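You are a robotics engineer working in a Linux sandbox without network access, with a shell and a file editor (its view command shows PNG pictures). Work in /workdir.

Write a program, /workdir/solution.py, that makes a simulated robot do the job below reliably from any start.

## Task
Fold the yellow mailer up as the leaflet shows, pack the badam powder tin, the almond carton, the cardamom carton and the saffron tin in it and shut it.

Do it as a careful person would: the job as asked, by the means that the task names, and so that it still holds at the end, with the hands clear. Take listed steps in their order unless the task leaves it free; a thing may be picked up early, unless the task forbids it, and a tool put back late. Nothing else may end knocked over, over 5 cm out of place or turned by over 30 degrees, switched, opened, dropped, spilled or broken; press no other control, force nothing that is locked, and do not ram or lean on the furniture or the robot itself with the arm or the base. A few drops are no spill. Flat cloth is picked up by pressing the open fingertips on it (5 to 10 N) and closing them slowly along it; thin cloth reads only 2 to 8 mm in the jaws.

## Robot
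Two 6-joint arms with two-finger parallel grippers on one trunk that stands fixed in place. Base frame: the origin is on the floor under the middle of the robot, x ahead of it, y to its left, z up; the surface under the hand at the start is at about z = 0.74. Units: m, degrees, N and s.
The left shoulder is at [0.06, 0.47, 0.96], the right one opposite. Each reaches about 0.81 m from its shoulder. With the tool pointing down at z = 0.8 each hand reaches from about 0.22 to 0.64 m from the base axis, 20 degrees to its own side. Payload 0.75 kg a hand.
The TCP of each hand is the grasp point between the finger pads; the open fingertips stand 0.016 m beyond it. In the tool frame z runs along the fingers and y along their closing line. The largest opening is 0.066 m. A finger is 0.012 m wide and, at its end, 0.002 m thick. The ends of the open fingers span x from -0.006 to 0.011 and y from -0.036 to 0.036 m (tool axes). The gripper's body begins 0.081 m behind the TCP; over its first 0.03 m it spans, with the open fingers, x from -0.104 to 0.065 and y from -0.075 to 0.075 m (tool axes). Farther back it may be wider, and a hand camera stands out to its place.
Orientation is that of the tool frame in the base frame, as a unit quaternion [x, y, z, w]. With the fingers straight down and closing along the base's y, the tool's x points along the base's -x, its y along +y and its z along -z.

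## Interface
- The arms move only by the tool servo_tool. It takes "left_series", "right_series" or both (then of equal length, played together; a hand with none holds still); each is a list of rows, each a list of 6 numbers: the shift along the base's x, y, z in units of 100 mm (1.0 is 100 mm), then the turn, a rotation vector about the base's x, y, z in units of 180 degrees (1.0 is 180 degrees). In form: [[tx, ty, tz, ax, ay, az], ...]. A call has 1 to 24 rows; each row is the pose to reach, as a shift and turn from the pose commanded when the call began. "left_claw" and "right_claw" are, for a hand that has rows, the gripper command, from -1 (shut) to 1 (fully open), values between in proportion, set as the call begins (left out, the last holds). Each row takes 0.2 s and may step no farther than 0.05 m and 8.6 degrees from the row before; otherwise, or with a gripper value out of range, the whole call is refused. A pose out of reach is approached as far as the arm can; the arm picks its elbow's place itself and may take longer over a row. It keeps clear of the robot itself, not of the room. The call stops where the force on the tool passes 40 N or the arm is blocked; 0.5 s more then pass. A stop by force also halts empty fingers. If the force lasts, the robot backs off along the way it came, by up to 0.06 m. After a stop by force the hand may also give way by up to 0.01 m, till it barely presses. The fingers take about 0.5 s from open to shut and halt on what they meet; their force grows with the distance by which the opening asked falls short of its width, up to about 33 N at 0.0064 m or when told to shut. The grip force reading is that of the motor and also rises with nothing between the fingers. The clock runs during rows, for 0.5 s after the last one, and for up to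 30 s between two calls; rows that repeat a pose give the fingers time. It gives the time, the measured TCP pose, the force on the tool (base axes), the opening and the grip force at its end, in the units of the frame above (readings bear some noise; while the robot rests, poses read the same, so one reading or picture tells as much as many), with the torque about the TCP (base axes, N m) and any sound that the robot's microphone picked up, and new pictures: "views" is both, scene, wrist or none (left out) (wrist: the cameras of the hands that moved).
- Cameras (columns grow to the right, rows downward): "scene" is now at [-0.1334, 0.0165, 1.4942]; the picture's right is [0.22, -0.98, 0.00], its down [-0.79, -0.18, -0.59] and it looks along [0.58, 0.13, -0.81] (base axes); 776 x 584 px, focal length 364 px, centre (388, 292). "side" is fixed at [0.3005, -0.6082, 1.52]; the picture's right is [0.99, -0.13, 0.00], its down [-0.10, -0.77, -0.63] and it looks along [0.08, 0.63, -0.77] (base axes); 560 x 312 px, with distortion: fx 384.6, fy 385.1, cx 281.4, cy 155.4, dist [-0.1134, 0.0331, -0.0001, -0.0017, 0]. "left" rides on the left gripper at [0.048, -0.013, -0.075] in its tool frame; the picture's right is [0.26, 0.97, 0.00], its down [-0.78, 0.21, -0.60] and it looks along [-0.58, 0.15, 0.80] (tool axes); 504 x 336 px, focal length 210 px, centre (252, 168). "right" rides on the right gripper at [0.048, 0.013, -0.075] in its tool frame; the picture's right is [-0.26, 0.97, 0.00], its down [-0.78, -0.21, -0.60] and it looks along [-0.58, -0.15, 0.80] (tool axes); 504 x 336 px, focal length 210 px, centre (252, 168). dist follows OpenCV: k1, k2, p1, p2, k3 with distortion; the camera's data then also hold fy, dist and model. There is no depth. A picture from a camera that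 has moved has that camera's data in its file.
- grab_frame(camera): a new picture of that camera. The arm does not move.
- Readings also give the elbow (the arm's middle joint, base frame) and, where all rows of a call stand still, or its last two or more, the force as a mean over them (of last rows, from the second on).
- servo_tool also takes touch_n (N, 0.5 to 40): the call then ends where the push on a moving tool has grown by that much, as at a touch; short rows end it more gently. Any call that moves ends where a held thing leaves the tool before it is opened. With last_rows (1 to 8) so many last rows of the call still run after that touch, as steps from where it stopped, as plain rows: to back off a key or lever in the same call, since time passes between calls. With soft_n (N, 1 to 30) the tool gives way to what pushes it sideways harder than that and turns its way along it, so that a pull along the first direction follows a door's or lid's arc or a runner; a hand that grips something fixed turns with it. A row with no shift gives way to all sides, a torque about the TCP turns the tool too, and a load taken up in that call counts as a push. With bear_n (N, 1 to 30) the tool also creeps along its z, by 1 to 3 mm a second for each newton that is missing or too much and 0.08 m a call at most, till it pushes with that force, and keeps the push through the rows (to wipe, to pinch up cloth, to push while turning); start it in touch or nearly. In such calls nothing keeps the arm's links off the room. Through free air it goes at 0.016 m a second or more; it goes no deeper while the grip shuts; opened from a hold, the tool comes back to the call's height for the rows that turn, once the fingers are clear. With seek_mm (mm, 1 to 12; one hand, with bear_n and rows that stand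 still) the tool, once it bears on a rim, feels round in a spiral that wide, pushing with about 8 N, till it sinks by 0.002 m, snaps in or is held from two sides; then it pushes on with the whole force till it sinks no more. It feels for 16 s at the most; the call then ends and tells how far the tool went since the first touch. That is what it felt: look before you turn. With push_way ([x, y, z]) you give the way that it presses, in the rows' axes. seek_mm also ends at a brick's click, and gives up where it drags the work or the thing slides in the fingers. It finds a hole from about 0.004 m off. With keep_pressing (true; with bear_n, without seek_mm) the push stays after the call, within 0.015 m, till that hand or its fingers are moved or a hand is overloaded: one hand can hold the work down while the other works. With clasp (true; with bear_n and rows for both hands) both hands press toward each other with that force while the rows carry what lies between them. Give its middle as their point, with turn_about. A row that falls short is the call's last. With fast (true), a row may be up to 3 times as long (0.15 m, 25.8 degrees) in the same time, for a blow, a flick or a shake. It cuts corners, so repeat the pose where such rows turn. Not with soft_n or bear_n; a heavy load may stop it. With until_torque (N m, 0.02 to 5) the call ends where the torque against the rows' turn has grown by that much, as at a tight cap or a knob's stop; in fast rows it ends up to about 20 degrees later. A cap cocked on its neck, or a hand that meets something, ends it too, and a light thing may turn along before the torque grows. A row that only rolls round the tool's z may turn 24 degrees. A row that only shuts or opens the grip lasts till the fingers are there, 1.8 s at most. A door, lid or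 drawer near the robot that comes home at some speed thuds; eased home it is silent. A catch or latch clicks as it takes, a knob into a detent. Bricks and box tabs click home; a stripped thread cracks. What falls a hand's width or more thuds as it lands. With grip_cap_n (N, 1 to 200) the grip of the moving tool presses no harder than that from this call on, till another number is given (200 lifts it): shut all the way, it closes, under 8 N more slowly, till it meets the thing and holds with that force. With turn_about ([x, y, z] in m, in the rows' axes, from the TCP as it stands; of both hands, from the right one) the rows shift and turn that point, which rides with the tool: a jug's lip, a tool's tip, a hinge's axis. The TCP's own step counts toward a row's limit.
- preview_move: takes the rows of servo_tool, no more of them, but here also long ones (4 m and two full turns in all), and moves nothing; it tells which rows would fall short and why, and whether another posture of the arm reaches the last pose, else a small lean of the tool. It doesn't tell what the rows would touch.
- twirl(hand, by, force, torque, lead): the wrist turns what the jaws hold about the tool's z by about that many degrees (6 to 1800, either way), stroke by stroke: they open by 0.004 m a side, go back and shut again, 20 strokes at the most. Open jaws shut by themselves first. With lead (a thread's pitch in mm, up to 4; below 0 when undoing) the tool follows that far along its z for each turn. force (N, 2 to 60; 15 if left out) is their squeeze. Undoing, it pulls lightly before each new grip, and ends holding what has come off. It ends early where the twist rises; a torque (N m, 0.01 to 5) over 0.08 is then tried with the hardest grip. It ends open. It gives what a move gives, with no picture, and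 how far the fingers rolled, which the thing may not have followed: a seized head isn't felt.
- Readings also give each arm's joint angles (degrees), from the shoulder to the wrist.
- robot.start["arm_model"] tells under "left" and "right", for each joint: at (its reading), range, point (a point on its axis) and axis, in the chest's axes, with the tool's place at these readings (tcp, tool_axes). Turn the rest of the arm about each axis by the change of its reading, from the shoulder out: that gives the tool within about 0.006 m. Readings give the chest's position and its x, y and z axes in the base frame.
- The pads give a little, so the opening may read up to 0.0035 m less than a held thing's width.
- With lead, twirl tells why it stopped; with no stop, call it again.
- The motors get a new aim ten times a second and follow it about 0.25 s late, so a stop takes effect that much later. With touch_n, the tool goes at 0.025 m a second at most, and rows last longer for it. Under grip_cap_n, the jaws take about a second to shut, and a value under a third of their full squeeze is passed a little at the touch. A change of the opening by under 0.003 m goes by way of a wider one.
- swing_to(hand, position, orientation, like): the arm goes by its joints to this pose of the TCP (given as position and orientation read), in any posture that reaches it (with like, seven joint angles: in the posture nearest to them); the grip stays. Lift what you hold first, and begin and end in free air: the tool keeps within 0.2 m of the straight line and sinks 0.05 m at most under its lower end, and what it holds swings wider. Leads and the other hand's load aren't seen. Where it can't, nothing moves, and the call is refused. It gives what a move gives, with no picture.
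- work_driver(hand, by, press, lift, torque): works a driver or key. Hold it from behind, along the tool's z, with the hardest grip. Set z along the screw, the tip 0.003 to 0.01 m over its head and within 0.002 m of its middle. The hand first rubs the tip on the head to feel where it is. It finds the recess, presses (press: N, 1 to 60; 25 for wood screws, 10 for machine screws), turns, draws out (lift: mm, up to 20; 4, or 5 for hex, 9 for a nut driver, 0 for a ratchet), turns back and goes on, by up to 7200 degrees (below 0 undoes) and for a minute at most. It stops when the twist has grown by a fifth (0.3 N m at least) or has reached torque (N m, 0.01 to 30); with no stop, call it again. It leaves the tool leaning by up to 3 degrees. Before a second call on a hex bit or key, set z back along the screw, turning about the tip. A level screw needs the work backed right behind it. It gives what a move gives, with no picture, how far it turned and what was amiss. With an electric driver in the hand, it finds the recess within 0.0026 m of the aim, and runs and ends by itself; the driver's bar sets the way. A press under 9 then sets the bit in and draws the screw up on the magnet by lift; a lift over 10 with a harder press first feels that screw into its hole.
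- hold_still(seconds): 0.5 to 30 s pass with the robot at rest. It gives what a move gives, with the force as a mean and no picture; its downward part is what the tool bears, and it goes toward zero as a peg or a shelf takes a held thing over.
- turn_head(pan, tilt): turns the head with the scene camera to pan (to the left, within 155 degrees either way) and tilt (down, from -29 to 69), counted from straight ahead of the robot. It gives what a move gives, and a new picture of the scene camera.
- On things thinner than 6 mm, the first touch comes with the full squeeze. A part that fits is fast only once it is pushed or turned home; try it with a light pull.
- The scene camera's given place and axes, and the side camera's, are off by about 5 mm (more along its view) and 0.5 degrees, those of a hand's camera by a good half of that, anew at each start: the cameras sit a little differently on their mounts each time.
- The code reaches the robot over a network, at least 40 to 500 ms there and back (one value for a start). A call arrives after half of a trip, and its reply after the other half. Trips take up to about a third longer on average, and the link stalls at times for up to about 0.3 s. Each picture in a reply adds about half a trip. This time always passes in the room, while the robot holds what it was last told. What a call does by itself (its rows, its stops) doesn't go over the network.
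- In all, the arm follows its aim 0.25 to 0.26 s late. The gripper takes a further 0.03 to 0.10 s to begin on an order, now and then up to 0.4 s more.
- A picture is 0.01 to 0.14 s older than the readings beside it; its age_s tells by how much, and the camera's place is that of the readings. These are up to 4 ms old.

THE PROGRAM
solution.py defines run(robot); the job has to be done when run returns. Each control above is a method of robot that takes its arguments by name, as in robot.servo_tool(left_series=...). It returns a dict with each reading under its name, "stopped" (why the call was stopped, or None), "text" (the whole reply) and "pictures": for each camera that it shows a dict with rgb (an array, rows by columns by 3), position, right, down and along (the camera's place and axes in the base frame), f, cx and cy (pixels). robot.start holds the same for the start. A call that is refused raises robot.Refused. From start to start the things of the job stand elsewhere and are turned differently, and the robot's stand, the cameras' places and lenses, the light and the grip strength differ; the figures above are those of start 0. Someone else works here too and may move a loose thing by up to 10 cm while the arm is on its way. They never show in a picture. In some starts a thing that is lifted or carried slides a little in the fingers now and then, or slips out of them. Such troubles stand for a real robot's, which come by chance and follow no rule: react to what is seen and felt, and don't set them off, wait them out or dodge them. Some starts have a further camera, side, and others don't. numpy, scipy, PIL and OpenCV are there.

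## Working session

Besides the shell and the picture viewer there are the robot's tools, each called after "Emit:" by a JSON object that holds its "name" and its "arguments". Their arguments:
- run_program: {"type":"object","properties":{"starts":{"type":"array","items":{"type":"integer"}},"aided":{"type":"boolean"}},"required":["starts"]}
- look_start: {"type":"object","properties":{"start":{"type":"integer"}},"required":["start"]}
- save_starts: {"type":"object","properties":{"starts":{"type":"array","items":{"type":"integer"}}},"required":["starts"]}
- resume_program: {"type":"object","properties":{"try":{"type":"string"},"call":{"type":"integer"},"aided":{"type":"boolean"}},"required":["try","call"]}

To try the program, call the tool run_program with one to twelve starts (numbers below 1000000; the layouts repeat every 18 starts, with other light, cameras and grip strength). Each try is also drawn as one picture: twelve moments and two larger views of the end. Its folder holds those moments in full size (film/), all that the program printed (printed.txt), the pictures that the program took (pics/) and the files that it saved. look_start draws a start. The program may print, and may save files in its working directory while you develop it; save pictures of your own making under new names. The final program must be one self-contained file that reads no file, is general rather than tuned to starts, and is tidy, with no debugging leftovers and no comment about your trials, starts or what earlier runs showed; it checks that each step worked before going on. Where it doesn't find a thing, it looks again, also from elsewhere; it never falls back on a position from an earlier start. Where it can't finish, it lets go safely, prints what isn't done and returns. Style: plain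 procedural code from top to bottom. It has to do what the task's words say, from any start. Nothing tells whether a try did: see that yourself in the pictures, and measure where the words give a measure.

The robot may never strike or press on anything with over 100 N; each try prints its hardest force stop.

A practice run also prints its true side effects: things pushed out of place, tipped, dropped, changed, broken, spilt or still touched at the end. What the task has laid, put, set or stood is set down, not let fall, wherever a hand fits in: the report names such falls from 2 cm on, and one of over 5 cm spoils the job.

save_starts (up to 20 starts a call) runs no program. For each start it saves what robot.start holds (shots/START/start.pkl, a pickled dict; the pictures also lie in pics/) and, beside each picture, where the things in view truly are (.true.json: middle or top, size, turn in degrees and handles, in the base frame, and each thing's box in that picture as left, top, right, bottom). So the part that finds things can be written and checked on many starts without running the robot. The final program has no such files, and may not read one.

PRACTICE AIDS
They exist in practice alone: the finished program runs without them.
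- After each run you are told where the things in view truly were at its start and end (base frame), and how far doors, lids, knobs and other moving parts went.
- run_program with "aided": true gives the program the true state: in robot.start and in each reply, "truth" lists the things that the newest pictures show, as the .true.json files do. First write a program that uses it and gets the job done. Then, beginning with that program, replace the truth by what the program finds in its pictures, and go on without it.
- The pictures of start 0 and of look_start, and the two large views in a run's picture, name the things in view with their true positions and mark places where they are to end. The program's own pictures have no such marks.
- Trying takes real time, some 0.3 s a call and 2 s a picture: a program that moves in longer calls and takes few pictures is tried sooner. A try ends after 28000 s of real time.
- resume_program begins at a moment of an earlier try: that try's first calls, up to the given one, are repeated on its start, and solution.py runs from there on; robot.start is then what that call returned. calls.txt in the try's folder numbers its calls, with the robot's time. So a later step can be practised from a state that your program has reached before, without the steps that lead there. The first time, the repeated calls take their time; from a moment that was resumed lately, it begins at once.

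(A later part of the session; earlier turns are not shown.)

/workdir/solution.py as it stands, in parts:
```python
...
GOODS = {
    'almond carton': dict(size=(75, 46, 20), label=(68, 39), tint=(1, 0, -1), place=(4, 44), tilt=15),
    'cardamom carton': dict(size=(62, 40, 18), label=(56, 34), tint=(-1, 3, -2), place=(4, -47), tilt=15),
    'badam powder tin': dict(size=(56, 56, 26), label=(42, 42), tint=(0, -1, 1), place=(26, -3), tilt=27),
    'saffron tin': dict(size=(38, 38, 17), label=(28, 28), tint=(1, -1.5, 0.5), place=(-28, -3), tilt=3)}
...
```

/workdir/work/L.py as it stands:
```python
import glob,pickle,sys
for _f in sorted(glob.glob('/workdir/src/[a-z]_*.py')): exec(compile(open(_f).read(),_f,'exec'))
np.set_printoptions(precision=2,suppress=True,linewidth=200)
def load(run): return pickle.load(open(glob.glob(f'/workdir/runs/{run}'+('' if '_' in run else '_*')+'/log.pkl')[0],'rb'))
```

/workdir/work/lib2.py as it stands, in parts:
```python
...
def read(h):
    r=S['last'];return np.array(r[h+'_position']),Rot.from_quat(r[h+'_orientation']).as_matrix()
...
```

```bash
cd /workdir && cat > work/t.py <<'E'
exec(open('/workdir/work/L.py').read())
for d in sorted(glob.glob('/workdir/runs/%s_*'%sys.argv[1])):
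    L=pickle.load(open(d+'/log.pkl','rb'))
    last={};out=[];fin={}
    for l in L:
        for t in l['r'].get('truth') or []:
            n=t['name']
            if 'now' in t: fin[''.join(w[0] for w in n.split()[2:])]=t['now']
            if n in GOODS:
                c=np.array(t['centre'])*1000
                if n in last and np.linalg.norm(c-last[n])>4 and n not in l['tag']: out.append('%s n%d %s %s %s'%(n[:3],l['n'],l['tag'][4:22],last[n][:2].round(),(c-last[n]).round()))
                last[n]=c
    print(d[-3:],len(L),*out[:5],sep=' | ')
    print('      ',' '.join('%s:%.0f'%kv for kv in fin.items() if abs(kv[1]-90)>2.5))
E
cp work/t.py work/moved.py; python3 work/moved.py 087 2>&1 | cut -c1-330
```

```text
315 | 439 | alm n370 badam powder tin i [426.  69.] [-1.  7.  0.] | car n370 badam powder tin i [430. -48.] [ 1. -6.  0.] | car n415 lid is not shut [432. -56.] [4. 0. 1.]
       lwt:93 bw:86 liw:87 rwt:94 riw:85
316 | 442 | alm n373 badam powder tin i [452.  55.] [0. 7. 0.] | car n373 badam powder tin i [449. -58.] [ 1. -7.  0.] | saf n418 lid is not shut [419.  -4.] [4. 0. 1.]
       lwt:93 liw:87 bw:85 rwt:93 riw:87
401 | 462 | car n373 badam powder tin i [428. -69.] [ 1. -6.  0.] | bad n438 lid is not shut [452. -16.] [4. 0. 1.] | alm n438 lid is not shut [428.  50.] [4. 1. 0.]
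       lwt:93 liw:87 rwt:95 riw:86 bw:86
402 | 431 | alm n363 badam powder tin i [438.  58.] [ 0. 10.  0.] | car n363 badam powder tin i [441. -55.] [-1. -7.  0.]
       rwt:94 riw:86 liw:87 bw:87
404 | 455 | alm n368 badam powder tin i [447.  47.] [0. 5. 0.] | car n368 badam powder tin i [451. -67.] [ 0. -6.  0.]
       lwt:94 liw:86 bw:86 riw:86 rwt:95
407 | 457 | alm n389 badam powder tin i [428.  68.] [0. 5. 0.] | car n389 badam powder tin i [427. -46.] [ 0. -7.  0.] | bad n433 lid is not shut [448.   7.] [4. 1. 0.]
       riw:86 rwt:94 lwt:93 bw:86 liw:87
408 | 423 | alm n355 badam powder tin i [437.  64.] [0. 6. 0.] | car n355 badam powder tin i [439. -54.] [ 0. -7.  0.]
       rwt:95 riw:84 bw:87
409 | 436 | alm n367 badam powder tin i [436.  64.] [0. 8. 0.] | car n367 badam powder tin i [431. -53.] [ 1. -5.  0.]
       rwt:95 riw:86 liw:87 bw:86
411 | 449 | alm n380 badam powder tin i [426.  58.] [-1.  6.  0.]
       rwt:94 riw:86 bw:85
413 | 144
       liw:-0 lwt:0 low:0 lbe:0 lfe:22 row:0 rwt:0 rbe:4 riw:-0 rfe:-0 rlw:0 fw:17 bw:42 llw:0 l:-1 tf:-0
```

```bash
cd /workdir && cat work/final.py && python3 work/final.py && python3 -m pyflakes solution.py 2>&1 | head; python3 -c "import solution" && wc -l solution.py && grep -nE "\b(say|mark|seen|sighted|anchor|goods|tab)\(|now\['(match|quality)" solution.py | head
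```

```text
import glob,re,ast
s=''.join(open(f).read().rstrip()+'\n\n\n' for f in sorted(glob.glob('/workdir/src/[a-z]_*.py')))
s=re.sub(r"(?m)^ *(say|mark|seen|sighted|anchor|goods)\(.*\)\n",'',s)
s=re.sub(r"(?m)^ *now\['match'\] = .*\n",'',s).replace("now['quality'] = ",'')
s=s.replace("except Failed as trouble:\n                recover()","except Failed:\n                recover()").replace('def job(robot)','def run(robot)')
ast.parse(s);open('/workdir/solution.py','w').write(s.rstrip()+'\n');print(s.count('\n'),'lines')
1408 lines
python3.13: No module named pyflakes
1406 solution.py
```

Emit:
{"name": "run_program", "arguments": {"starts": [500,501,502,503,504,505,506,507,508,509,510,413]}}

```text
start 500: the program ran to its end; ended at 1218 s after 433 calls; force stops 0; side effects: none; picture: runs/088_start500/film.png
truly, at the start (base frame, m): yellow mailer middle [0.339, 0.005, 0.741], turned -64.0 degrees; badam powder tin middle [0.575, 0.305, 0.753], turned -108.0 degrees; yellow mailer inside top [0.343, 0.007, 0.743], turned -64.0 degrees; almond carton middle [0.371, 0.324, 0.75], turned -172.0 degrees; cardamom carton middle [0.521, -0.273, 0.749], turned 70.0 degrees; saffron tin middle [0.432, -0.308, 0.748], turned -47.0 degrees; yellow mailer left back ear middle [0.366, 0.169, 0.741], turned to 0.0 degrees (shut 90.0, open 0.0); yellow mailer right inner wall middle [0.432, -0.182, 0.741], turned to 0.0 degrees (shut 90.0, open 0.0); yellow mailer right wall top middle [0.417, -0.151, 0.741], turned to 0.0 degrees (shut 90.0, open 0.0); yellow mailer left lid wing middle [0.461, 0.2, 0.741], turned to 0.0 degrees (shut 90.0, open 0.0); yellow mailer right outer wall middle [0.401, -0.12, 0.741], turned to 0.0 degrees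 (shut 90.0, open 0.0); yellow mailer left outer wall middle [0.277, 0.131, 0.741], turned to 0.0 degrees (shut 90.0, open 0.0); yellow mailer left wall top middle [0.261, 0.162, 0.741], turned to 0.0 degrees (shut 90.0, open 0.0); yellow mailer right front ear middle [0.312, -0.158, 0.741], turned to -0.0 degrees (shut 90.0, open 0.0); yellow mailer left inner wall middle [0.246, 0.193, 0.741], turned to 0.0 degrees (shut 90.0, open 0.0); yellow mailer back wall middle [0.427, 0.049, 0.741], turned to -0.0 degrees (shut 90.0, open 0.0)
truly, at the end (base frame, m): yellow mailer middle [0.44, 0.004, 0.741], turned -89.0 degrees; badam powder tin middle [0.463, 0.002, 0.756], turned -152.0 degrees; yellow mailer inside top [0.444, 0.004, 0.743], turned -89.0 degrees; almond carton middle [0.44, 0.067, 0.753], turned -2.0 degrees; cardamom carton middle [0.443, -0.059, 0.752], turned 3.0 degrees; saffron tin middle [0.409, 0.0, 0.751], turned 13.0 degrees; yellow mailer right wall top middle [0.442, -0.102, 0.804], turned to 94.7 degrees (shut 90.0, open 0.0); yellow mailer left wall top middle [0.438, 0.109, 0.804], turned to 92.4 degrees (shut 90.0, open 0.0); yellow mailer right outer wall middle [0.442, -0.105, 0.773], turned to 89.6 degrees (shut 90.0, open 0.0); yellow mailer left outer wall middle [0.438, 0.112, 0.773], turned to 89.6 degrees (shut 90.0, open 0.0); yellow mailer right front ear middle [0.404, -0.102, 0.773], turned to 89.6 degrees (shut 90.0, open 0.0); yellow mailer right lid wing middle [0.441, -0.094, 0.779], turned to 87.9 degrees (shut 90.0, open 0.0); yellow mailer left lid wing middle [0.438, 0.101, 0.779], turned to 88.5 degrees (shut 90.0, open 0.0); yellow mailer right inner wall middle [0.442, -0.098, 0.773], turned to 85.7 degrees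 (shut 90.0, open 0.0); yellow mailer left inner wall middle [0.438, 0.105, 0.773], turned to 87.5 degrees (shut 90.0, open 0.0); yellow mailer left back ear middle [0.474, 0.109, 0.771], turned to 89.6 degrees (shut 90.0, open 0.0)
truly, parts that move: yellow mailer left back ear turns from 90 (shut) to 0 (open) degrees: 0 at the start, -20.8 to 130.9 on the way, 89.6 at the end; yellow mailer right inner wall turns from 90 (shut) to 0 (open) degrees: 0 at the start, -0.3 to 110.9 on the way, 85.7 at the end; yellow mailer right wall top turns from 90 (shut) to 0 (open) degrees: 0 at the start, -0.8 to 99.5 on the way, 94.7 at the end; yellow mailer left lid wing turns from 90 (shut) to 0 (open) degrees: 0 at the start, 0 to 91.4 on the way, 88.5 at the end; yellow mailer right outer wall turns from 90 (shut) to 0 (open) degrees: 0 at the start, -3.6 to 90.4 on the way, 89.6 at the end; yellow mailer left outer wall turns from 90 (shut) to 0 (open) degrees: 0 at the start, -2.2 to 93.7 on the way, 89.6 at the end; yellow mailer left wall top turns from 90 (shut) to 0 (open) degrees: 0 at the start, -0.8 to 99.2 on the way, 92.4 at the end; yellow mailer right front ear turns from 90 (shut) to 0 (open) degrees: -0 at the start, -25.5 to 137.7 on the way, 89.6 at the end
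The mailer is folded, packed and shut.

start 501: the program ran to its end; ended at 1646 s after 545 calls; force stops 2, the hardest at 40 N; side effects: none; picture: runs/088_start501/film.png
truly, at the start (base frame, m): yellow mailer middle [0.311, -0.006, 0.741], turned -69.0 degrees; badam powder tin middle [0.264, 0.335, 0.753], turned 123.0 degrees; yellow mailer inside top [0.314, -0.005, 0.743], turned -69.0 degrees; almond carton middle [0.445, 0.293, 0.75], turned -65.0 degrees; cardamom carton middle [0.252, -0.267, 0.749], turned 162.0 degrees; saffron tin middle [0.508, -0.212, 0.748], turned 41.0 degrees; yellow mailer right outer wall middle [0.361, -0.137, 0.741], turned to 0.0 degrees (shut 90.0, open 0.0); yellow mailer right wall top middle [0.373, -0.169, 0.741], turned to 0.0 degrees (shut 90.0, open 0.0); yellow mailer right front ear middle [0.269, -0.167, 0.741], turned to -0.0 degrees (shut 90.0, open 0.0); yellow mailer right inner wall middle [0.386, -0.201, 0.741], turned to 0.0 degrees (shut 90.0, open 0.0); yellow mailer right back ear middle [0.449, -0.097, 0.741], turned to 0.0 degrees (shut 90.0, open 0.0); yellow mailer front wall middle [0.219, -0.041, 0.741], turned to 0.0 degrees (shut 90.0, open 0.0); yellow mailer back wall middle [0.402, 0.029, 0.741], turned to -0.0 degrees (shut 90.0, open 0.0); yellow mailer left outer wall middle [0.261, 0.125, 0.741], turned to 0.0 degrees (shut 90.0, open 0.0); yellow mailer left wall top middle [0.248, 0.157, 0.741], turned to 0.0 degrees (shut 90.0, open 0.0); yellow mailer right lid wing middle [0.537, -0.048, 0.741], turned to 0.0 degrees (shut 90.0, open 0.0)
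truly, at the end (base frame, m): yellow mailer middle [0.435, -0.002, 0.741], turned -90.0 degrees; badam powder tin middle [0.458, -0.007, 0.756], turned 3.0 degrees; yellow mailer inside top [0.439, -0.002, 0.743], turned -90.0 degrees; almond carton middle [0.438, 0.061, 0.753], turned 175.0 degrees; cardamom carton middle [0.437, -0.069, 0.752], turned 0.0 degrees; saffron tin middle [0.403, -0.006, 0.751], turned 86.0 degrees; yellow mailer left wall top middle [0.434, 0.103, 0.804], turned to 92.1 degrees (shut 90.0, open 0.0); yellow mailer right wall top middle [0.435, -0.107, 0.804], turned to 94.9 degrees (shut 90.0, open 0.0); yellow mailer left outer wall middle [0.434, 0.106, 0.773], turned to 89.6 degrees (shut 90.0, open 0.0); yellow mailer right outer wall middle [0.435, -0.111, 0.773], turned to 89.6 degrees (shut 90.0, open 0.0); yellow mailer left lid wing middle [0.434, 0.096, 0.779], turned to 88.6 degrees (shut 90.0, open 0.0); yellow mailer left front ear middle [0.396, 0.103, 0.773], turned to 89.6 degrees (shut 90.0, open 0.0); yellow mailer left inner wall middle [0.434, 0.1, 0.773], turned to 87.6 degrees (shut 90.0, open 0.0); yellow mailer right lid wing middle [0.435, -0.1, 0.779], turned to 88.2 degrees (shut 90.0, open 0.0); yellow mailer right front ear middle [0.398, -0.107, 0.773], turned to 89.6 degrees (shut 90.0, open 0.0); yellow mailer right inner wall middle [0.435, -0.104, 0.773], turned to 85.2 degrees (shut 90.0, open 0.0)
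truly, parts that move: yellow mailer right outer wall turns from 90 (shut) to 0 (open) degrees: 0 at the start, -2.2 to 90.4 on the way, 89.6 at the end; yellow mailer right wall top turns from 90 (shut) to 0 (open) degrees: 0 at the start, -0.2 to 99.6 on the way, 94.9 at the end; yellow mailer right front ear turns from 90 (shut) to 0 (open) degrees: -0 at the start, -36.9 to 141.9 on the way, 89.6 at the end; yellow mailer right inner wall turns from 90 (shut) to 0 (open) degrees: 0 at the start, -0.1 to 110.3 on the way, 85.2 at the end; yellow mailer right back ear turns from 90 (shut) to 0 (open) degrees: 0 at the start, -8.1 to 132.8 on the way, 89.6 at the end; yellow mailer front wall turns from 90 (shut) to 0 (open) degrees: 0 at the start, 0 to 149.1 on the way, 87.6 at the end; yellow mailer back wall turns from 90 (shut) to 0 (open) degrees: -0 at the start, -0 to 100.6 on the way, 85.5 at the end; yellow mailer left outer wall turns from 90 (shut) to 0 (open) degrees: 0 at the start, -2.6 to 94.1 on the way, 89.6 at the end
The mailer is folded, packed and shut.

start 502: the program ran to its end; ended at 1248 s after 437 calls; force stops 1, the hardest at 40 N; side effects: none; picture: runs/088_start502/film.png
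truly, at the start (base frame, m): yellow mailer middle [0.331, 0.026, 0.741], turned -68.0 degrees; badam powder tin middle [0.35, 0.29, 0.753], turned 107.0 degrees; yellow mailer inside top [0.335, 0.028, 0.743], turned -68.0 degrees; almond carton middle [0.537, 0.329, 0.75], turned -40.0 degrees; cardamom carton middle [0.512, -0.318, 0.749], turned -51.0 degrees; saffron tin middle [0.263, -0.301, 0.748], turned 75.0 degrees; yellow mailer left back ear middle [0.37, 0.188, 0.741], turned to 0.0 degrees (shut 90.0, open 0.0); yellow mailer left lid wing middle [0.467, 0.212, 0.741], turned to 0.0 degrees (shut 90.0, open 0.0); yellow mailer left outer wall middle [0.278, 0.156, 0.741], turned to 0.0 degrees (shut 90.0, open 0.0); yellow mailer left wall top middle [0.265, 0.189, 0.741], turned to 0.0 degrees (shut 90.0, open 0.0); yellow mailer back wall middle [0.422, 0.063, 0.741], turned to -0.0 degrees (shut 90.0, open 0.0); yellow mailer left inner wall middle [0.252, 0.22, 0.741], turned to 0.0 degrees (shut 90.0, open 0.0); yellow mailer lid middle [0.511, 0.099, 0.741], turned to -0.0 degrees (shut 90.0, open 0.0); yellow mailer right front ear middle [0.292, -0.135, 0.741], turned to -0.0 degrees (shut 90.0, open 0.0); yellow mailer right outer wall middle [0.383, -0.103, 0.741], turned to 0.0 degrees (shut 90.0, open 0.0); yellow mailer right wall top middle [0.396, -0.136, 0.741], turned to 0.0 degrees (shut 90.0, open 0.0)
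truly, at the end (base frame, m): yellow mailer middle [0.438, 0.006, 0.741], turned -89.0 degrees; badam powder tin middle [0.463, 0.002, 0.756], turned 46.0 degrees; yellow mailer inside top [0.442, 0.006, 0.743], turned -89.0 degrees; almond carton middle [0.441, 0.068, 0.753], turned 176.0 degrees; cardamom carton middle [0.443, -0.058, 0.752], turned 2.0 degrees; saffron tin middle [0.409, 0.003, 0.751], turned -120.0 degrees; yellow mailer left wall top middle [0.436, 0.111, 0.804], turned to 92.3 degrees (shut 90.0, open 0.0); yellow mailer right wall top middle [0.44, -0.099, 0.804], turned to 94.1 degrees (shut 90.0, open 0.0); yellow mailer left outer wall middle [0.436, 0.114, 0.773], turned to 89.6 degrees (shut 90.0, open 0.0); yellow mailer right outer wall middle [0.44, -0.103, 0.773], turned to 89.6 degrees (shut 90.0, open 0.0); yellow mailer left lid wing middle [0.436, 0.103, 0.779], turned to 88.7 degrees (shut 90.0, open 0.0); yellow mailer left front ear middle [0.399, 0.11, 0.772], turned to 89.6 degrees (shut 90.0, open 0.0); yellow mailer left inner wall middle [0.436, 0.107, 0.773], turned to 87.3 degrees (shut 90.0, open 0.0); yellow mailer right lid wing middle [0.439, -0.092, 0.779], turned to 88.7 degrees (shut 90.0, open 0.0); yellow mailer right front ear middle [0.402, -0.1, 0.772], turned to 89.6 degrees (shut 90.0, open 0.0); yellow mailer right inner wall middle [0.44, -0.096, 0.773], turned to 85.5 degrees (shut 90.0, open 0.0)
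truly, parts that move: yellow mailer left back ear turns from 90 (shut) to 0 (open) degrees: 0 at the start, -19.1 to 130.8 on the way, 89.6 at the end; yellow mailer left lid wing turns from 90 (shut) to 0 (open) degrees: 0 at the start, -0.3 to 91.6 on the way, 88.7 at the end; yellow mailer left outer wall turns from 90 (shut) to 0 (open) degrees: 0 at the start, -3 to 93 on the way, 89.6 at the end; yellow mailer left wall top turns from 90 (shut) to 0 (open) degrees: 0 at the start, -0.9 to 99.6 on the way, 92.3 at the end; yellow mailer back wall turns from 90 (shut) to 0 (open) degrees: -0 at the start, -0 to 100.8 on the way, 86.9 at the end; yellow mailer left inner wall turns from 90 (shut) to 0 (open) degrees: 0 at the start, -0.1 to 110.1 on the way, 87.3 at the end; yellow mailer lid turns from 90 (shut) to 0 (open) degrees: -0 at the start, -0.7 to 90.9 on the way, 90.8 at the end; yellow mailer right front ear turns from 90 (shut) to 0 (open) degrees: -0 at the start, -41.4 to 140.8 on the way, 89.6 at the end
The mailer is folded, packed and shut.

start 503: the program ran to its end; ended at 1376 s after 404 calls; force stops 0; side effects: none; picture: runs/088_start503/film.png
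truly, at the start (base frame, m): yellow mailer middle [0.321, -0.003, 0.741], turned -98.0 degrees; badam powder tin middle [0.38, 0.342, 0.753], turned 95.0 degrees; yellow mailer inside top [0.325, -0.004, 0.743], turned -98.0 degrees; almond carton middle [0.575, 0.343, 0.75], turned 0.0 degrees; cardamom carton middle [0.383, -0.333, 0.749], turned 102.0 degrees; saffron tin middle [0.276, -0.314, 0.748], turned -88.0 degrees; yellow mailer right outer wall middle [0.301, -0.142, 0.741], turned to 0.0 degrees (shut 90.0, open 0.0); yellow mailer right wall top middle [0.296, -0.176, 0.741], turned to 0.0 degrees (shut 90.0, open 0.0); yellow mailer right inner wall middle [0.291, -0.21, 0.741], turned to 0.0 degrees (shut 90.0, open 0.0); yellow mailer right back ear middle [0.397, -0.151, 0.741], turned to 0.0 degrees (shut 90.0, open 0.0); yellow mailer right front ear middle [0.206, -0.123, 0.741], turned to -0.0 degrees (shut 90.0, open 0.0); yellow mailer left outer wall middle [0.341, 0.135, 0.741], turned to 0.0 degrees (shut 90.0, open 0.0); yellow mailer left wall top middle [0.346, 0.17, 0.741], turned to 0.0 degrees (shut 90.0, open 0.0); yellow mailer left inner wall middle [0.351, 0.204, 0.741], turned to 0.0 degrees (shut 90.0, open 0.0); yellow mailer left back ear middle [0.436, 0.116, 0.741], turned to 0.0 degrees (shut 90.0, open 0.0); yellow mailer left front ear middle [0.245, 0.144, 0.741], turned to -0.0 degrees (shut 90.0, open 0.0)
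truly, at the end (base frame, m): yellow mailer middle [0.452, -0.006, 0.741], turned -92.0 degrees; badam powder tin middle [0.477, -0.01, 0.756], turned 33.0 degrees; yellow mailer inside top [0.456, -0.006, 0.743], turned -92.0 degrees; almond carton middle [0.458, 0.056, 0.753], turned -8.0 degrees; cardamom carton middle [0.452, -0.071, 0.752], turned 179.0 degrees; saffron tin middle [0.42, -0.01, 0.751], turned 4.0 degrees; yellow mailer right wall top middle [0.449, -0.111, 0.804], turned to 94.9 degrees (shut 90.0, open 0.0); yellow mailer left wall top middle [0.455, 0.099, 0.804], turned to 92.7 degrees (shut 90.0, open 0.0); yellow mailer right outer wall middle [0.449, -0.115, 0.773], turned to 89.6 degrees (shut 90.0, open 0.0); yellow mailer left outer wall middle [0.455, 0.102, 0.773], turned to 89.6 degrees (shut 90.0, open 0.0); yellow mailer right lid wing middle [0.449, -0.104, 0.779], turned to 88.1 degrees (shut 90.0, open 0.0); yellow mailer right front ear middle [0.412, -0.11, 0.773], turned to 89.6 degrees (shut 90.0, open 0.0); yellow mailer right inner wall middle [0.449, -0.108, 0.773], turned to 85.3 degrees (shut 90.0, open 0.0); yellow mailer left front ear middle [0.418, 0.1, 0.773], turned to 89.6 degrees (shut 90.0, open 0.0); yellow mailer left lid wing middle [0.454, 0.091, 0.779], turned to 88.5 degrees (shut 90.0, open 0.0); yellow mailer left inner wall middle [0.455, 0.095, 0.773], turned to 87.2 degrees (shut 90.0, open 0.0)
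truly, parts that move: yellow mailer right outer wall turns from 90 (shut) to 0 (open) degrees: 0 at the start, -1.5 to 90.4 on the way, 89.6 at the end; yellow mailer right wall top turns from 90 (shut) to 0 (open) degrees: 0 at the start, 0 to 99.5 on the way, 94.9 at the end; yellow mailer right inner wall turns from 90 (shut) to 0 (open) degrees: 0 at the start, -0.1 to 110.4 on the way, 85.3 at the end; yellow mailer right back ear turns from 90 (shut) to 0 (open) degrees: 0 at the start, -7.5 to 132.4 on the way, 89.6 at the end; yellow mailer right front ear turns from 90 (shut) to 0 (open) degrees: -0 at the start, -25.2 to 139.2 on the way, 89.6 at the end; yellow mailer left outer wall turns from 90 (shut) to 0 (open) degrees: 0 at the start, -2.1 to 94.3 on the way, 89.6 at the end; yellow mailer left wall top turns from 90 (shut) to 0 (open) degrees: 0 at the start, -0.7 to 99.4 on the way, 92.7 at the end; yellow mailer left inner wall turns from 90 (shut) to 0 (open) degrees: 0 at the start, 0 to 109.6 on the way, 87.2 at the end
The mailer is folded, packed and shut.

start 504: the program ran to its end; ended at 1448 s after 494 calls; force stops 1, the hardest at 40 N; side effects: none; picture: runs/088_start504/film.png
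truly, at the start (base frame, m): yellow mailer middle [0.304, -0.055, 0.741], turned -75.0 degrees; badam powder tin middle [0.492, 0.294, 0.753], turned -32.0 degrees; yellow mailer inside top [0.308, -0.054, 0.743], turned -75.0 degrees; almond carton middle [0.391, 0.218, 0.75], turned -17.0 degrees; cardamom carton middle [0.569, -0.259, 0.749], turned -138.0 degrees; saffron tin middle [0.49, -0.243, 0.748], turned 14.0 degrees; yellow mailer left back ear middle [0.364, 0.1, 0.741], turned to 0.0 degrees (shut 90.0, open 0.0); yellow mailer left lid wing middle [0.464, 0.111, 0.741], turned to 0.0 degrees (shut 90.0, open 0.0); yellow mailer left inner wall middle [0.252, 0.148, 0.741], turned to 0.0 degrees (shut 90.0, open 0.0); yellow mailer left wall top middle [0.26, 0.115, 0.741], turned to 0.0 degrees (shut 90.0, open 0.0); yellow mailer left outer wall middle [0.269, 0.081, 0.741], turned to 0.0 degrees (shut 90.0, open 0.0); yellow mailer right outer wall middle [0.339, -0.19, 0.741], turned to 0.0 degrees (shut 90.0, open 0.0); yellow mailer right wall top middle [0.348, -0.224, 0.741], turned to 0.0 degrees (shut 90.0, open 0.0); yellow mailer right back ear middle [0.431, -0.161, 0.741], turned to 0.0 degrees (shut 90.0, open 0.0); yellow mailer back wall middle [0.399, -0.03, 0.741], turned to -0.0 degrees (shut 90.0, open 0.0); yellow mailer right front ear middle [0.244, -0.209, 0.741], turned to -0.0 degrees (shut 90.0, open 0.0)
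truly, at the end (base frame, m): yellow mailer middle [0.433, -0.004, 0.741], turned -91.0 degrees; badam powder tin middle [0.456, -0.007, 0.756], turned -78.0 degrees; yellow mailer inside top [0.437, -0.004, 0.743], turned -91.0 degrees; almond carton middle [0.437, 0.063, 0.753], turned -7.0 degrees; cardamom carton middle [0.432, -0.069, 0.752], turned 177.0 degrees; saffron tin middle [0.401, -0.006, 0.751], turned 74.0 degrees; yellow mailer left wall top middle [0.435, 0.102, 0.804], turned to 90.7 degrees (shut 90.0, open 0.0); yellow mailer right wall top middle [0.431, -0.109, 0.804], turned to 92.9 degrees (shut 90.0, open 0.0); yellow mailer left outer wall middle [0.436, 0.105, 0.773], turned to 89.6 degrees (shut 90.0, open 0.0); yellow mailer right outer wall middle [0.431, -0.112, 0.773], turned to 89.6 degrees (shut 90.0, open 0.0); yellow mailer left lid wing middle [0.435, 0.094, 0.779], turned to 88.7 degrees (shut 90.0, open 0.0); yellow mailer left front ear middle [0.399, 0.102, 0.772], turned to 89.6 degrees (shut 90.0, open 0.0); yellow mailer left inner wall middle [0.435, 0.098, 0.773], turned to 88.9 degrees (shut 90.0, open 0.0); yellow mailer right front ear middle [0.395, -0.108, 0.772], turned to 89.6 degrees (shut 90.0, open 0.0); yellow mailer right lid wing middle [0.431, -0.101, 0.779], turned to 88.9 degrees (shut 90.0, open 0.0); yellow mailer right inner wall middle [0.431, -0.105, 0.773], turned to 86.5 degrees (shut 90.0, open 0.0)
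truly, parts that move: yellow mailer left back ear turns from 90 (shut) to 0 (open) degrees: 0 at the start, -21.9 to 131.3 on the way, 89.5 at the end; yellow mailer left lid wing turns from 90 (shut) to 0 (open) degrees: 0 at the start, -0.1 to 91.2 on the way, 88.7 at the end; yellow mailer left inner wall turns from 90 (shut) to 0 (open) degrees: 0 at the start, 0 to 112.5 on the way, 88.9 at the end; yellow mailer left wall top turns from 90 (shut) to 0 (open) degrees: 0 at the start, -0.8 to 99.5 on the way, 90.7 at the end; yellow mailer left outer wall turns from 90 (shut) to 0 (open) degrees: 0 at the start, -2.1 to 93.1 on the way, 89.6 at the end; yellow mailer right outer wall turns from 90 (shut) to 0 (open) degrees: 0 at the start, -3.8 to 90.4 on the way, 89.6 at the end; yellow mailer right wall top turns from 90 (shut) to 0 (open) degrees: 0 at the start, -0.7 to 99.4 on the way, 92.9 at the end; yellow mailer right back ear turns from 90 (shut) to 0 (open) degrees: 0 at the start, -8.2 to 132.4 on the way, 89.6 at the end
The mailer is folded, packed and shut.

start 505: the program ran to its end; ended at 1654 s after 510 calls; force stops 2, the hardest at 40 N; side effects: none; picture: runs/088_start505/film.png
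truly, at the start (base frame, m): yellow mailer middle [0.33, -0.029, 0.741], turned -90.0 degrees; badam powder tin middle [0.447, 0.238, 0.753], turned -17.0 degrees; yellow mailer inside top [0.334, -0.029, 0.743], turned -90.0 degrees; almond carton middle [0.295, 0.334, 0.75], turned -36.0 degrees; cardamom carton middle [0.445, -0.321, 0.749], turned 63.0 degrees; saffron tin middle [0.508, -0.227, 0.748], turned -90.0 degrees; yellow mailer left inner wall middle [0.331, 0.18, 0.741], turned to 0.0 degrees (shut 90.0, open 0.0); yellow mailer left wall top middle [0.331, 0.146, 0.741], turned to 0.0 degrees (shut 90.0, open 0.0); yellow mailer left outer wall middle [0.331, 0.111, 0.741], turned to 0.0 degrees (shut 90.0, open 0.0); yellow mailer left back ear middle [0.428, 0.105, 0.741], turned to 0.0 degrees (shut 90.0, open 0.0); yellow mailer left front ear middle [0.234, 0.106, 0.741], turned to -0.0 degrees (shut 90.0, open 0.0); yellow mailer right outer wall middle [0.33, -0.169, 0.741], turned to 0.0 degrees (shut 90.0, open 0.0); yellow mailer left lid wing middle [0.527, 0.091, 0.741], turned to 0.0 degrees (shut 90.0, open 0.0); yellow mailer right wall top middle [0.33, -0.204, 0.741], turned to 0.0 degrees (shut 90.0, open 0.0); yellow mailer right front ear middle [0.233, -0.164, 0.741], turned to -0.0 degrees (shut 90.0, open 0.0); yellow mailer right inner wall middle [0.33, -0.238, 0.741], turned to 0.0 degrees (shut 90.0, open 0.0)
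truly, at the end (base frame, m): yellow mailer middle [0.436, 0.004, 0.741], turned -90.0 degrees; badam powder tin middle [0.46, 0.0, 0.756], turned -43.0 degrees; yellow mailer inside top [0.44, 0.004, 0.743], turned -90.0 degrees; almond carton middle [0.441, 0.067, 0.753], turned 176.0 degrees; cardamom carton middle [0.44, -0.061, 0.752], turned 2.0 degrees; saffron tin middle [0.406, 0.0, 0.751], turned -44.0 degrees; yellow mailer left wall top middle [0.436, 0.11, 0.804], turned to 92.8 degrees (shut 90.0, open 0.0); yellow mailer right wall top middle [0.437, -0.101, 0.804], turned to 93.9 degrees (shut 90.0, open 0.0); yellow mailer left outer wall middle [0.436, 0.113, 0.773], turned to 89.6 degrees (shut 90.0, open 0.0); yellow mailer right outer wall middle [0.437, -0.104, 0.773], turned to 89.6 degrees (shut 90.0, open 0.0); yellow mailer left lid wing middle [0.435, 0.102, 0.779], turned to 88.4 degrees (shut 90.0, open 0.0); yellow mailer left front ear middle [0.399, 0.109, 0.772], turned to 89.6 degrees (shut 90.0, open 0.0); yellow mailer left inner wall middle [0.436, 0.106, 0.773], turned to 87.1 degrees (shut 90.0, open 0.0); yellow mailer right front ear middle [0.4, -0.101, 0.772], turned to 89.6 degrees (shut 90.0, open 0.0); yellow mailer right lid wing middle [0.437, -0.093, 0.779], turned to 88.1 degrees (shut 90.0, open 0.0); yellow mailer right inner wall middle [0.437, -0.097, 0.773], turned to 86.3 degrees (shut 90.0, open 0.0)
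truly, parts that move: yellow mailer left inner wall turns from 90 (shut) to 0 (open) degrees: 0 at the start, -0.2 to 111 on the way, 87.1 at the end; yellow mailer left wall top turns from 90 (shut) to 0 (open) degrees: 0 at the start, -0.8 to 99.7 on the way, 92.8 at the end; yellow mailer left outer wall turns from 90 (shut) to 0 (open) degrees: 0 at the start, -3.6 to 93.5 on the way, 89.6 at the end; yellow mailer left back ear turns from 90 (shut) to 0 (open) degrees: 0 at the start, -21.3 to 132.8 on the way, 89.5 at the end; yellow mailer left front ear turns from 90 (shut) to 0 (open) degrees: -0 at the start, -42.8 to 141.2 on the way, 89.6 at the end; yellow mailer right outer wall turns from 90 (shut) to 0 (open) degrees: 0 at the start, -4.2 to 90.4 on the way, 89.6 at the end; yellow mailer left lid wing turns from 90 (shut) to 0 (open) degrees: 0 at the start, 0 to 91.3 on the way, 88.4 at the end; yellow mailer right wall top turns from 90 (shut) to 0 (open) degrees: 0 at the start, -0.9 to 99.4 on the way, 93.9 at the end
The mailer is folded, packed and shut.

start 506: the program ran to its end; ended at 1412 s after 480 calls; force stops 1, the hardest at 40 N; side effects: none; picture: runs/088_start506/film.png
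truly, at the start (base frame, m): yellow mailer middle [0.313, 0.024, 0.741], turned -116.0 degrees; badam powder tin middle [0.323, 0.341, 0.753], turned 56.0 degrees; yellow mailer inside top [0.316, 0.023, 0.743], turned -116.0 degrees; almond carton middle [0.505, 0.246, 0.75], turned -76.0 degrees; cardamom carton middle [0.485, -0.278, 0.749], turned -93.0 degrees; saffron tin middle [0.407, -0.273, 0.748], turned -165.0 degrees; yellow mailer left inner wall middle [0.404, 0.213, 0.741], turned to 0.0 degrees (shut 90.0, open 0.0); yellow mailer left wall top middle [0.389, 0.182, 0.741], turned to 0.0 degrees (shut 90.0, open 0.0); yellow mailer left outer wall middle [0.374, 0.15, 0.741], turned to 0.0 degrees (shut 90.0, open 0.0); yellow mailer left back ear middle [0.459, 0.104, 0.741], turned to 0.0 degrees (shut 90.0, open 0.0); yellow mailer left front ear middle [0.285, 0.188, 0.741], turned to -0.0 degrees (shut 90.0, open 0.0); yellow mailer right outer wall middle [0.252, -0.102, 0.741], turned to 0.0 degrees (shut 90.0, open 0.0); yellow mailer right wall top middle [0.237, -0.133, 0.741], turned to 0.0 degrees (shut 90.0, open 0.0); yellow mailer right back ear middle [0.341, -0.139, 0.741], turned to 0.0 degrees (shut 90.0, open 0.0); yellow mailer right inner wall middle [0.222, -0.164, 0.741], turned to 0.0 degrees (shut 90.0, open 0.0); yellow mailer left lid wing middle [0.542, 0.047, 0.741], turned to 0.0 degrees (shut 90.0, open 0.0)
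truly, at the end (base frame, m): yellow mailer middle [0.447, -0.003, 0.741], turned -89.0 degrees; badam powder tin middle [0.471, -0.005, 0.756], turned -4.0 degrees; yellow mailer inside top [0.451, -0.003, 0.743], turned -89.0 degrees; almond carton middle [0.449, 0.062, 0.753], turned -2.0 degrees; cardamom carton middle [0.452, -0.068, 0.752], turned -173.0 degrees; saffron tin middle [0.416, -0.007, 0.751], turned -104.0 degrees; yellow mailer left wall top middle [0.445, 0.102, 0.804], turned to 92.8 degrees (shut 90.0, open 0.0); yellow mailer right wall top middle [0.448, -0.108, 0.804], turned to 94.0 degrees (shut 90.0, open 0.0); yellow mailer left outer wall middle [0.445, 0.105, 0.773], turned to 89.6 degrees (shut 90.0, open 0.0); yellow mailer right outer wall middle [0.448, -0.112, 0.773], turned to 89.6 degrees (shut 90.0, open 0.0); yellow mailer right front ear middle [0.41, -0.109, 0.773], turned to 89.6 degrees (shut 90.0, open 0.0); yellow mailer left lid wing middle [0.445, 0.095, 0.779], turned to 88.1 degrees (shut 90.0, open 0.0); yellow mailer left front ear middle [0.407, 0.102, 0.773], turned to 89.6 degrees (shut 90.0, open 0.0); yellow mailer right lid wing middle [0.448, -0.101, 0.779], turned to 88.6 degrees (shut 90.0, open 0.0); yellow mailer left inner wall middle [0.445, 0.099, 0.773], turned to 87.4 degrees (shut 90.0, open 0.0); yellow mailer right inner wall middle [0.448, -0.105, 0.773], turned to 85.7 degrees (shut 90.0, open 0.0)
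truly, parts that move: yellow mailer left inner wall turns from 90 (shut) to 0 (open) degrees: 0 at the start, -0.1 to 110.6 on the way, 87.4 at the end; yellow mailer left wall top turns from 90 (shut) to 0 (open) degrees: 0 at the start, -0.9 to 99.4 on the way, 92.8 at the end; yellow mailer left outer wall turns from 90 (shut) to 0 (open) degrees: 0 at the start, -2.7 to 94 on the way, 89.6 at the end; yellow mailer left back ear turns from 90 (shut) to 0 (open) degrees: 0 at the start, -19.9 to 133.3 on the way, 89.6 at the end; yellow mailer left front ear turns from 90 (shut) to 0 (open) degrees: -0 at the start, -27.4 to 140.4 on the way, 89.6 at the end; yellow mailer right outer wall turns from 90 (shut) to 0 (open) degrees: 0 at the start, -3.2 to 90.4 on the way, 89.6 at the end; yellow mailer right wall top turns from 90 (shut) to 0 (open) degrees: 0 at the start, -0.7 to 99.6 on the way, 94 at the end; yellow mailer right back ear turns from 90 (shut) to 0 (open) degrees: 0 at the start, -7.1 to 131.4 on the way, 89.6 at the end
The mailer is folded, packed and shut.

start 507: the program ran to its end; ended at 1307 s after 440 calls; force stops 0; side effects: none; picture: runs/088_start507/film.png
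truly, at the start (base frame, m): yellow mailer middle [0.315, 0.049, 0.741], turned -107.0 degrees; badam powder tin middle [0.235, 0.298, 0.753], turned 162.0 degrees; yellow mailer inside top [0.319, 0.048, 0.743], turned -107.0 degrees; almond carton middle [0.549, 0.252, 0.75], turned 108.0 degrees; cardamom carton middle [0.603, -0.176, 0.749], turned -177.0 degrees; saffron tin middle [0.359, -0.282, 0.748], turned 137.0 degrees; yellow mailer left wall top middle [0.368, 0.216, 0.741], turned to 0.0 degrees (shut 90.0, open 0.0); yellow mailer left outer wall middle [0.357, 0.183, 0.741], turned to 0.0 degrees (shut 90.0, open 0.0); yellow mailer left inner wall middle [0.378, 0.249, 0.741], turned to 0.0 degrees (shut 90.0, open 0.0); yellow mailer left front ear middle [0.264, 0.207, 0.741], turned to -0.0 degrees (shut 90.0, open 0.0); yellow mailer right back ear middle [0.367, -0.108, 0.741], turned to 0.0 degrees (shut 90.0, open 0.0); yellow mailer left back ear middle [0.448, 0.149, 0.741], turned to 0.0 degrees (shut 90.0, open 0.0); yellow mailer right lid wing middle [0.466, -0.125, 0.741], turned to 0.0 degrees (shut 90.0, open 0.0); yellow mailer right wall top middle [0.263, -0.117, 0.741], turned to 0.0 degrees (shut 90.0, open 0.0); yellow mailer right inner wall middle [0.253, -0.15, 0.741], turned to 0.0 degrees (shut 90.0, open 0.0); yellow mailer right outer wall middle [0.273, -0.084, 0.741], turned to 0.0 degrees (shut 90.0, open 0.0)
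truly, at the end (base frame, m): yellow mailer middle [0.44, 0.003, 0.741], turned -92.0 degrees; badam powder tin middle [0.466, -0.001, 0.756], turned 100.0 degrees; yellow mailer inside top [0.444, 0.002, 0.743], turned -92.0 degrees; almond carton middle [0.444, 0.066, 0.753], turned 173.0 degrees; cardamom carton middle [0.439, -0.062, 0.752], turned -179.0 degrees; saffron tin middle [0.406, 0.0, 0.751], turned -165.0 degrees; yellow mailer left wall top middle [0.443, 0.108, 0.804], turned to 91.1 degrees (shut 90.0, open 0.0); yellow mailer right wall top middle [0.436, -0.103, 0.804], turned to 93.9 degrees (shut 90.0, open 0.0); yellow mailer left outer wall middle [0.443, 0.111, 0.773], turned to 89.6 degrees (shut 90.0, open 0.0); yellow mailer right outer wall middle [0.436, -0.106, 0.773], turned to 89.6 degrees (shut 90.0, open 0.0); yellow mailer left front ear middle [0.406, 0.109, 0.772], turned to 89.6 degrees (shut 90.0, open 0.0); yellow mailer left lid wing middle [0.442, 0.1, 0.779], turned to 88.6 degrees (shut 90.0, open 0.0); yellow mailer right lid wing middle [0.436, -0.095, 0.779], turned to 88.2 degrees (shut 90.0, open 0.0); yellow mailer left inner wall middle [0.443, 0.104, 0.773], turned to 88.7 degrees (shut 90.0, open 0.0); yellow mailer right front ear middle [0.399, -0.101, 0.772], turned to 89.6 degrees (shut 90.0, open 0.0); yellow mailer right inner wall middle [0.437, -0.099, 0.773], turned to 86.2 degrees (shut 90.0, open 0.0)
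truly, parts that move: yellow mailer left wall top turns from 90 (shut) to 0 (open) degrees: 0 at the start, -0.9 to 99.1 on the way, 91.1 at the end; yellow mailer left outer wall turns from 90 (shut) to 0 (open) degrees: 0 at the start, -2.2 to 93.6 on the way, 89.6 at the end; yellow mailer left inner wall turns from 90 (shut) to 0 (open) degrees: 0 at the start, -0.1 to 110.2 on the way, 88.7 at the end; yellow mailer left front ear turns from 90 (shut) to 0 (open) degrees: -0 at the start, -27.9 to 138.4 on the way, 89.6 at the end; yellow mailer right back ear turns from 90 (shut) to 0 (open) degrees: 0 at the start, -7.7 to 130.1 on the way, 89.6 at the end; yellow mailer left back ear turns from 90 (shut) to 0 (open) degrees: 0 at the start, -18.3 to 132.5 on the way, 89.5 at the end; yellow mailer right lid wing turns from 90 (shut) to 0 (open) degrees: 0 at the start, -3.9 to 91 on the way, 88.2 at the end; yellow mailer right wall top turns from 90 (shut) to 0 (open) degrees: 0 at the start, -0.1 to 99.4 on the way, 93.9 at the end
The mailer is folded, packed and shut.

start 508: the program ran to its end; ended at 1301 s after 438 calls; force stops 0; side effects: none; picture: runs/088_start508/film.png
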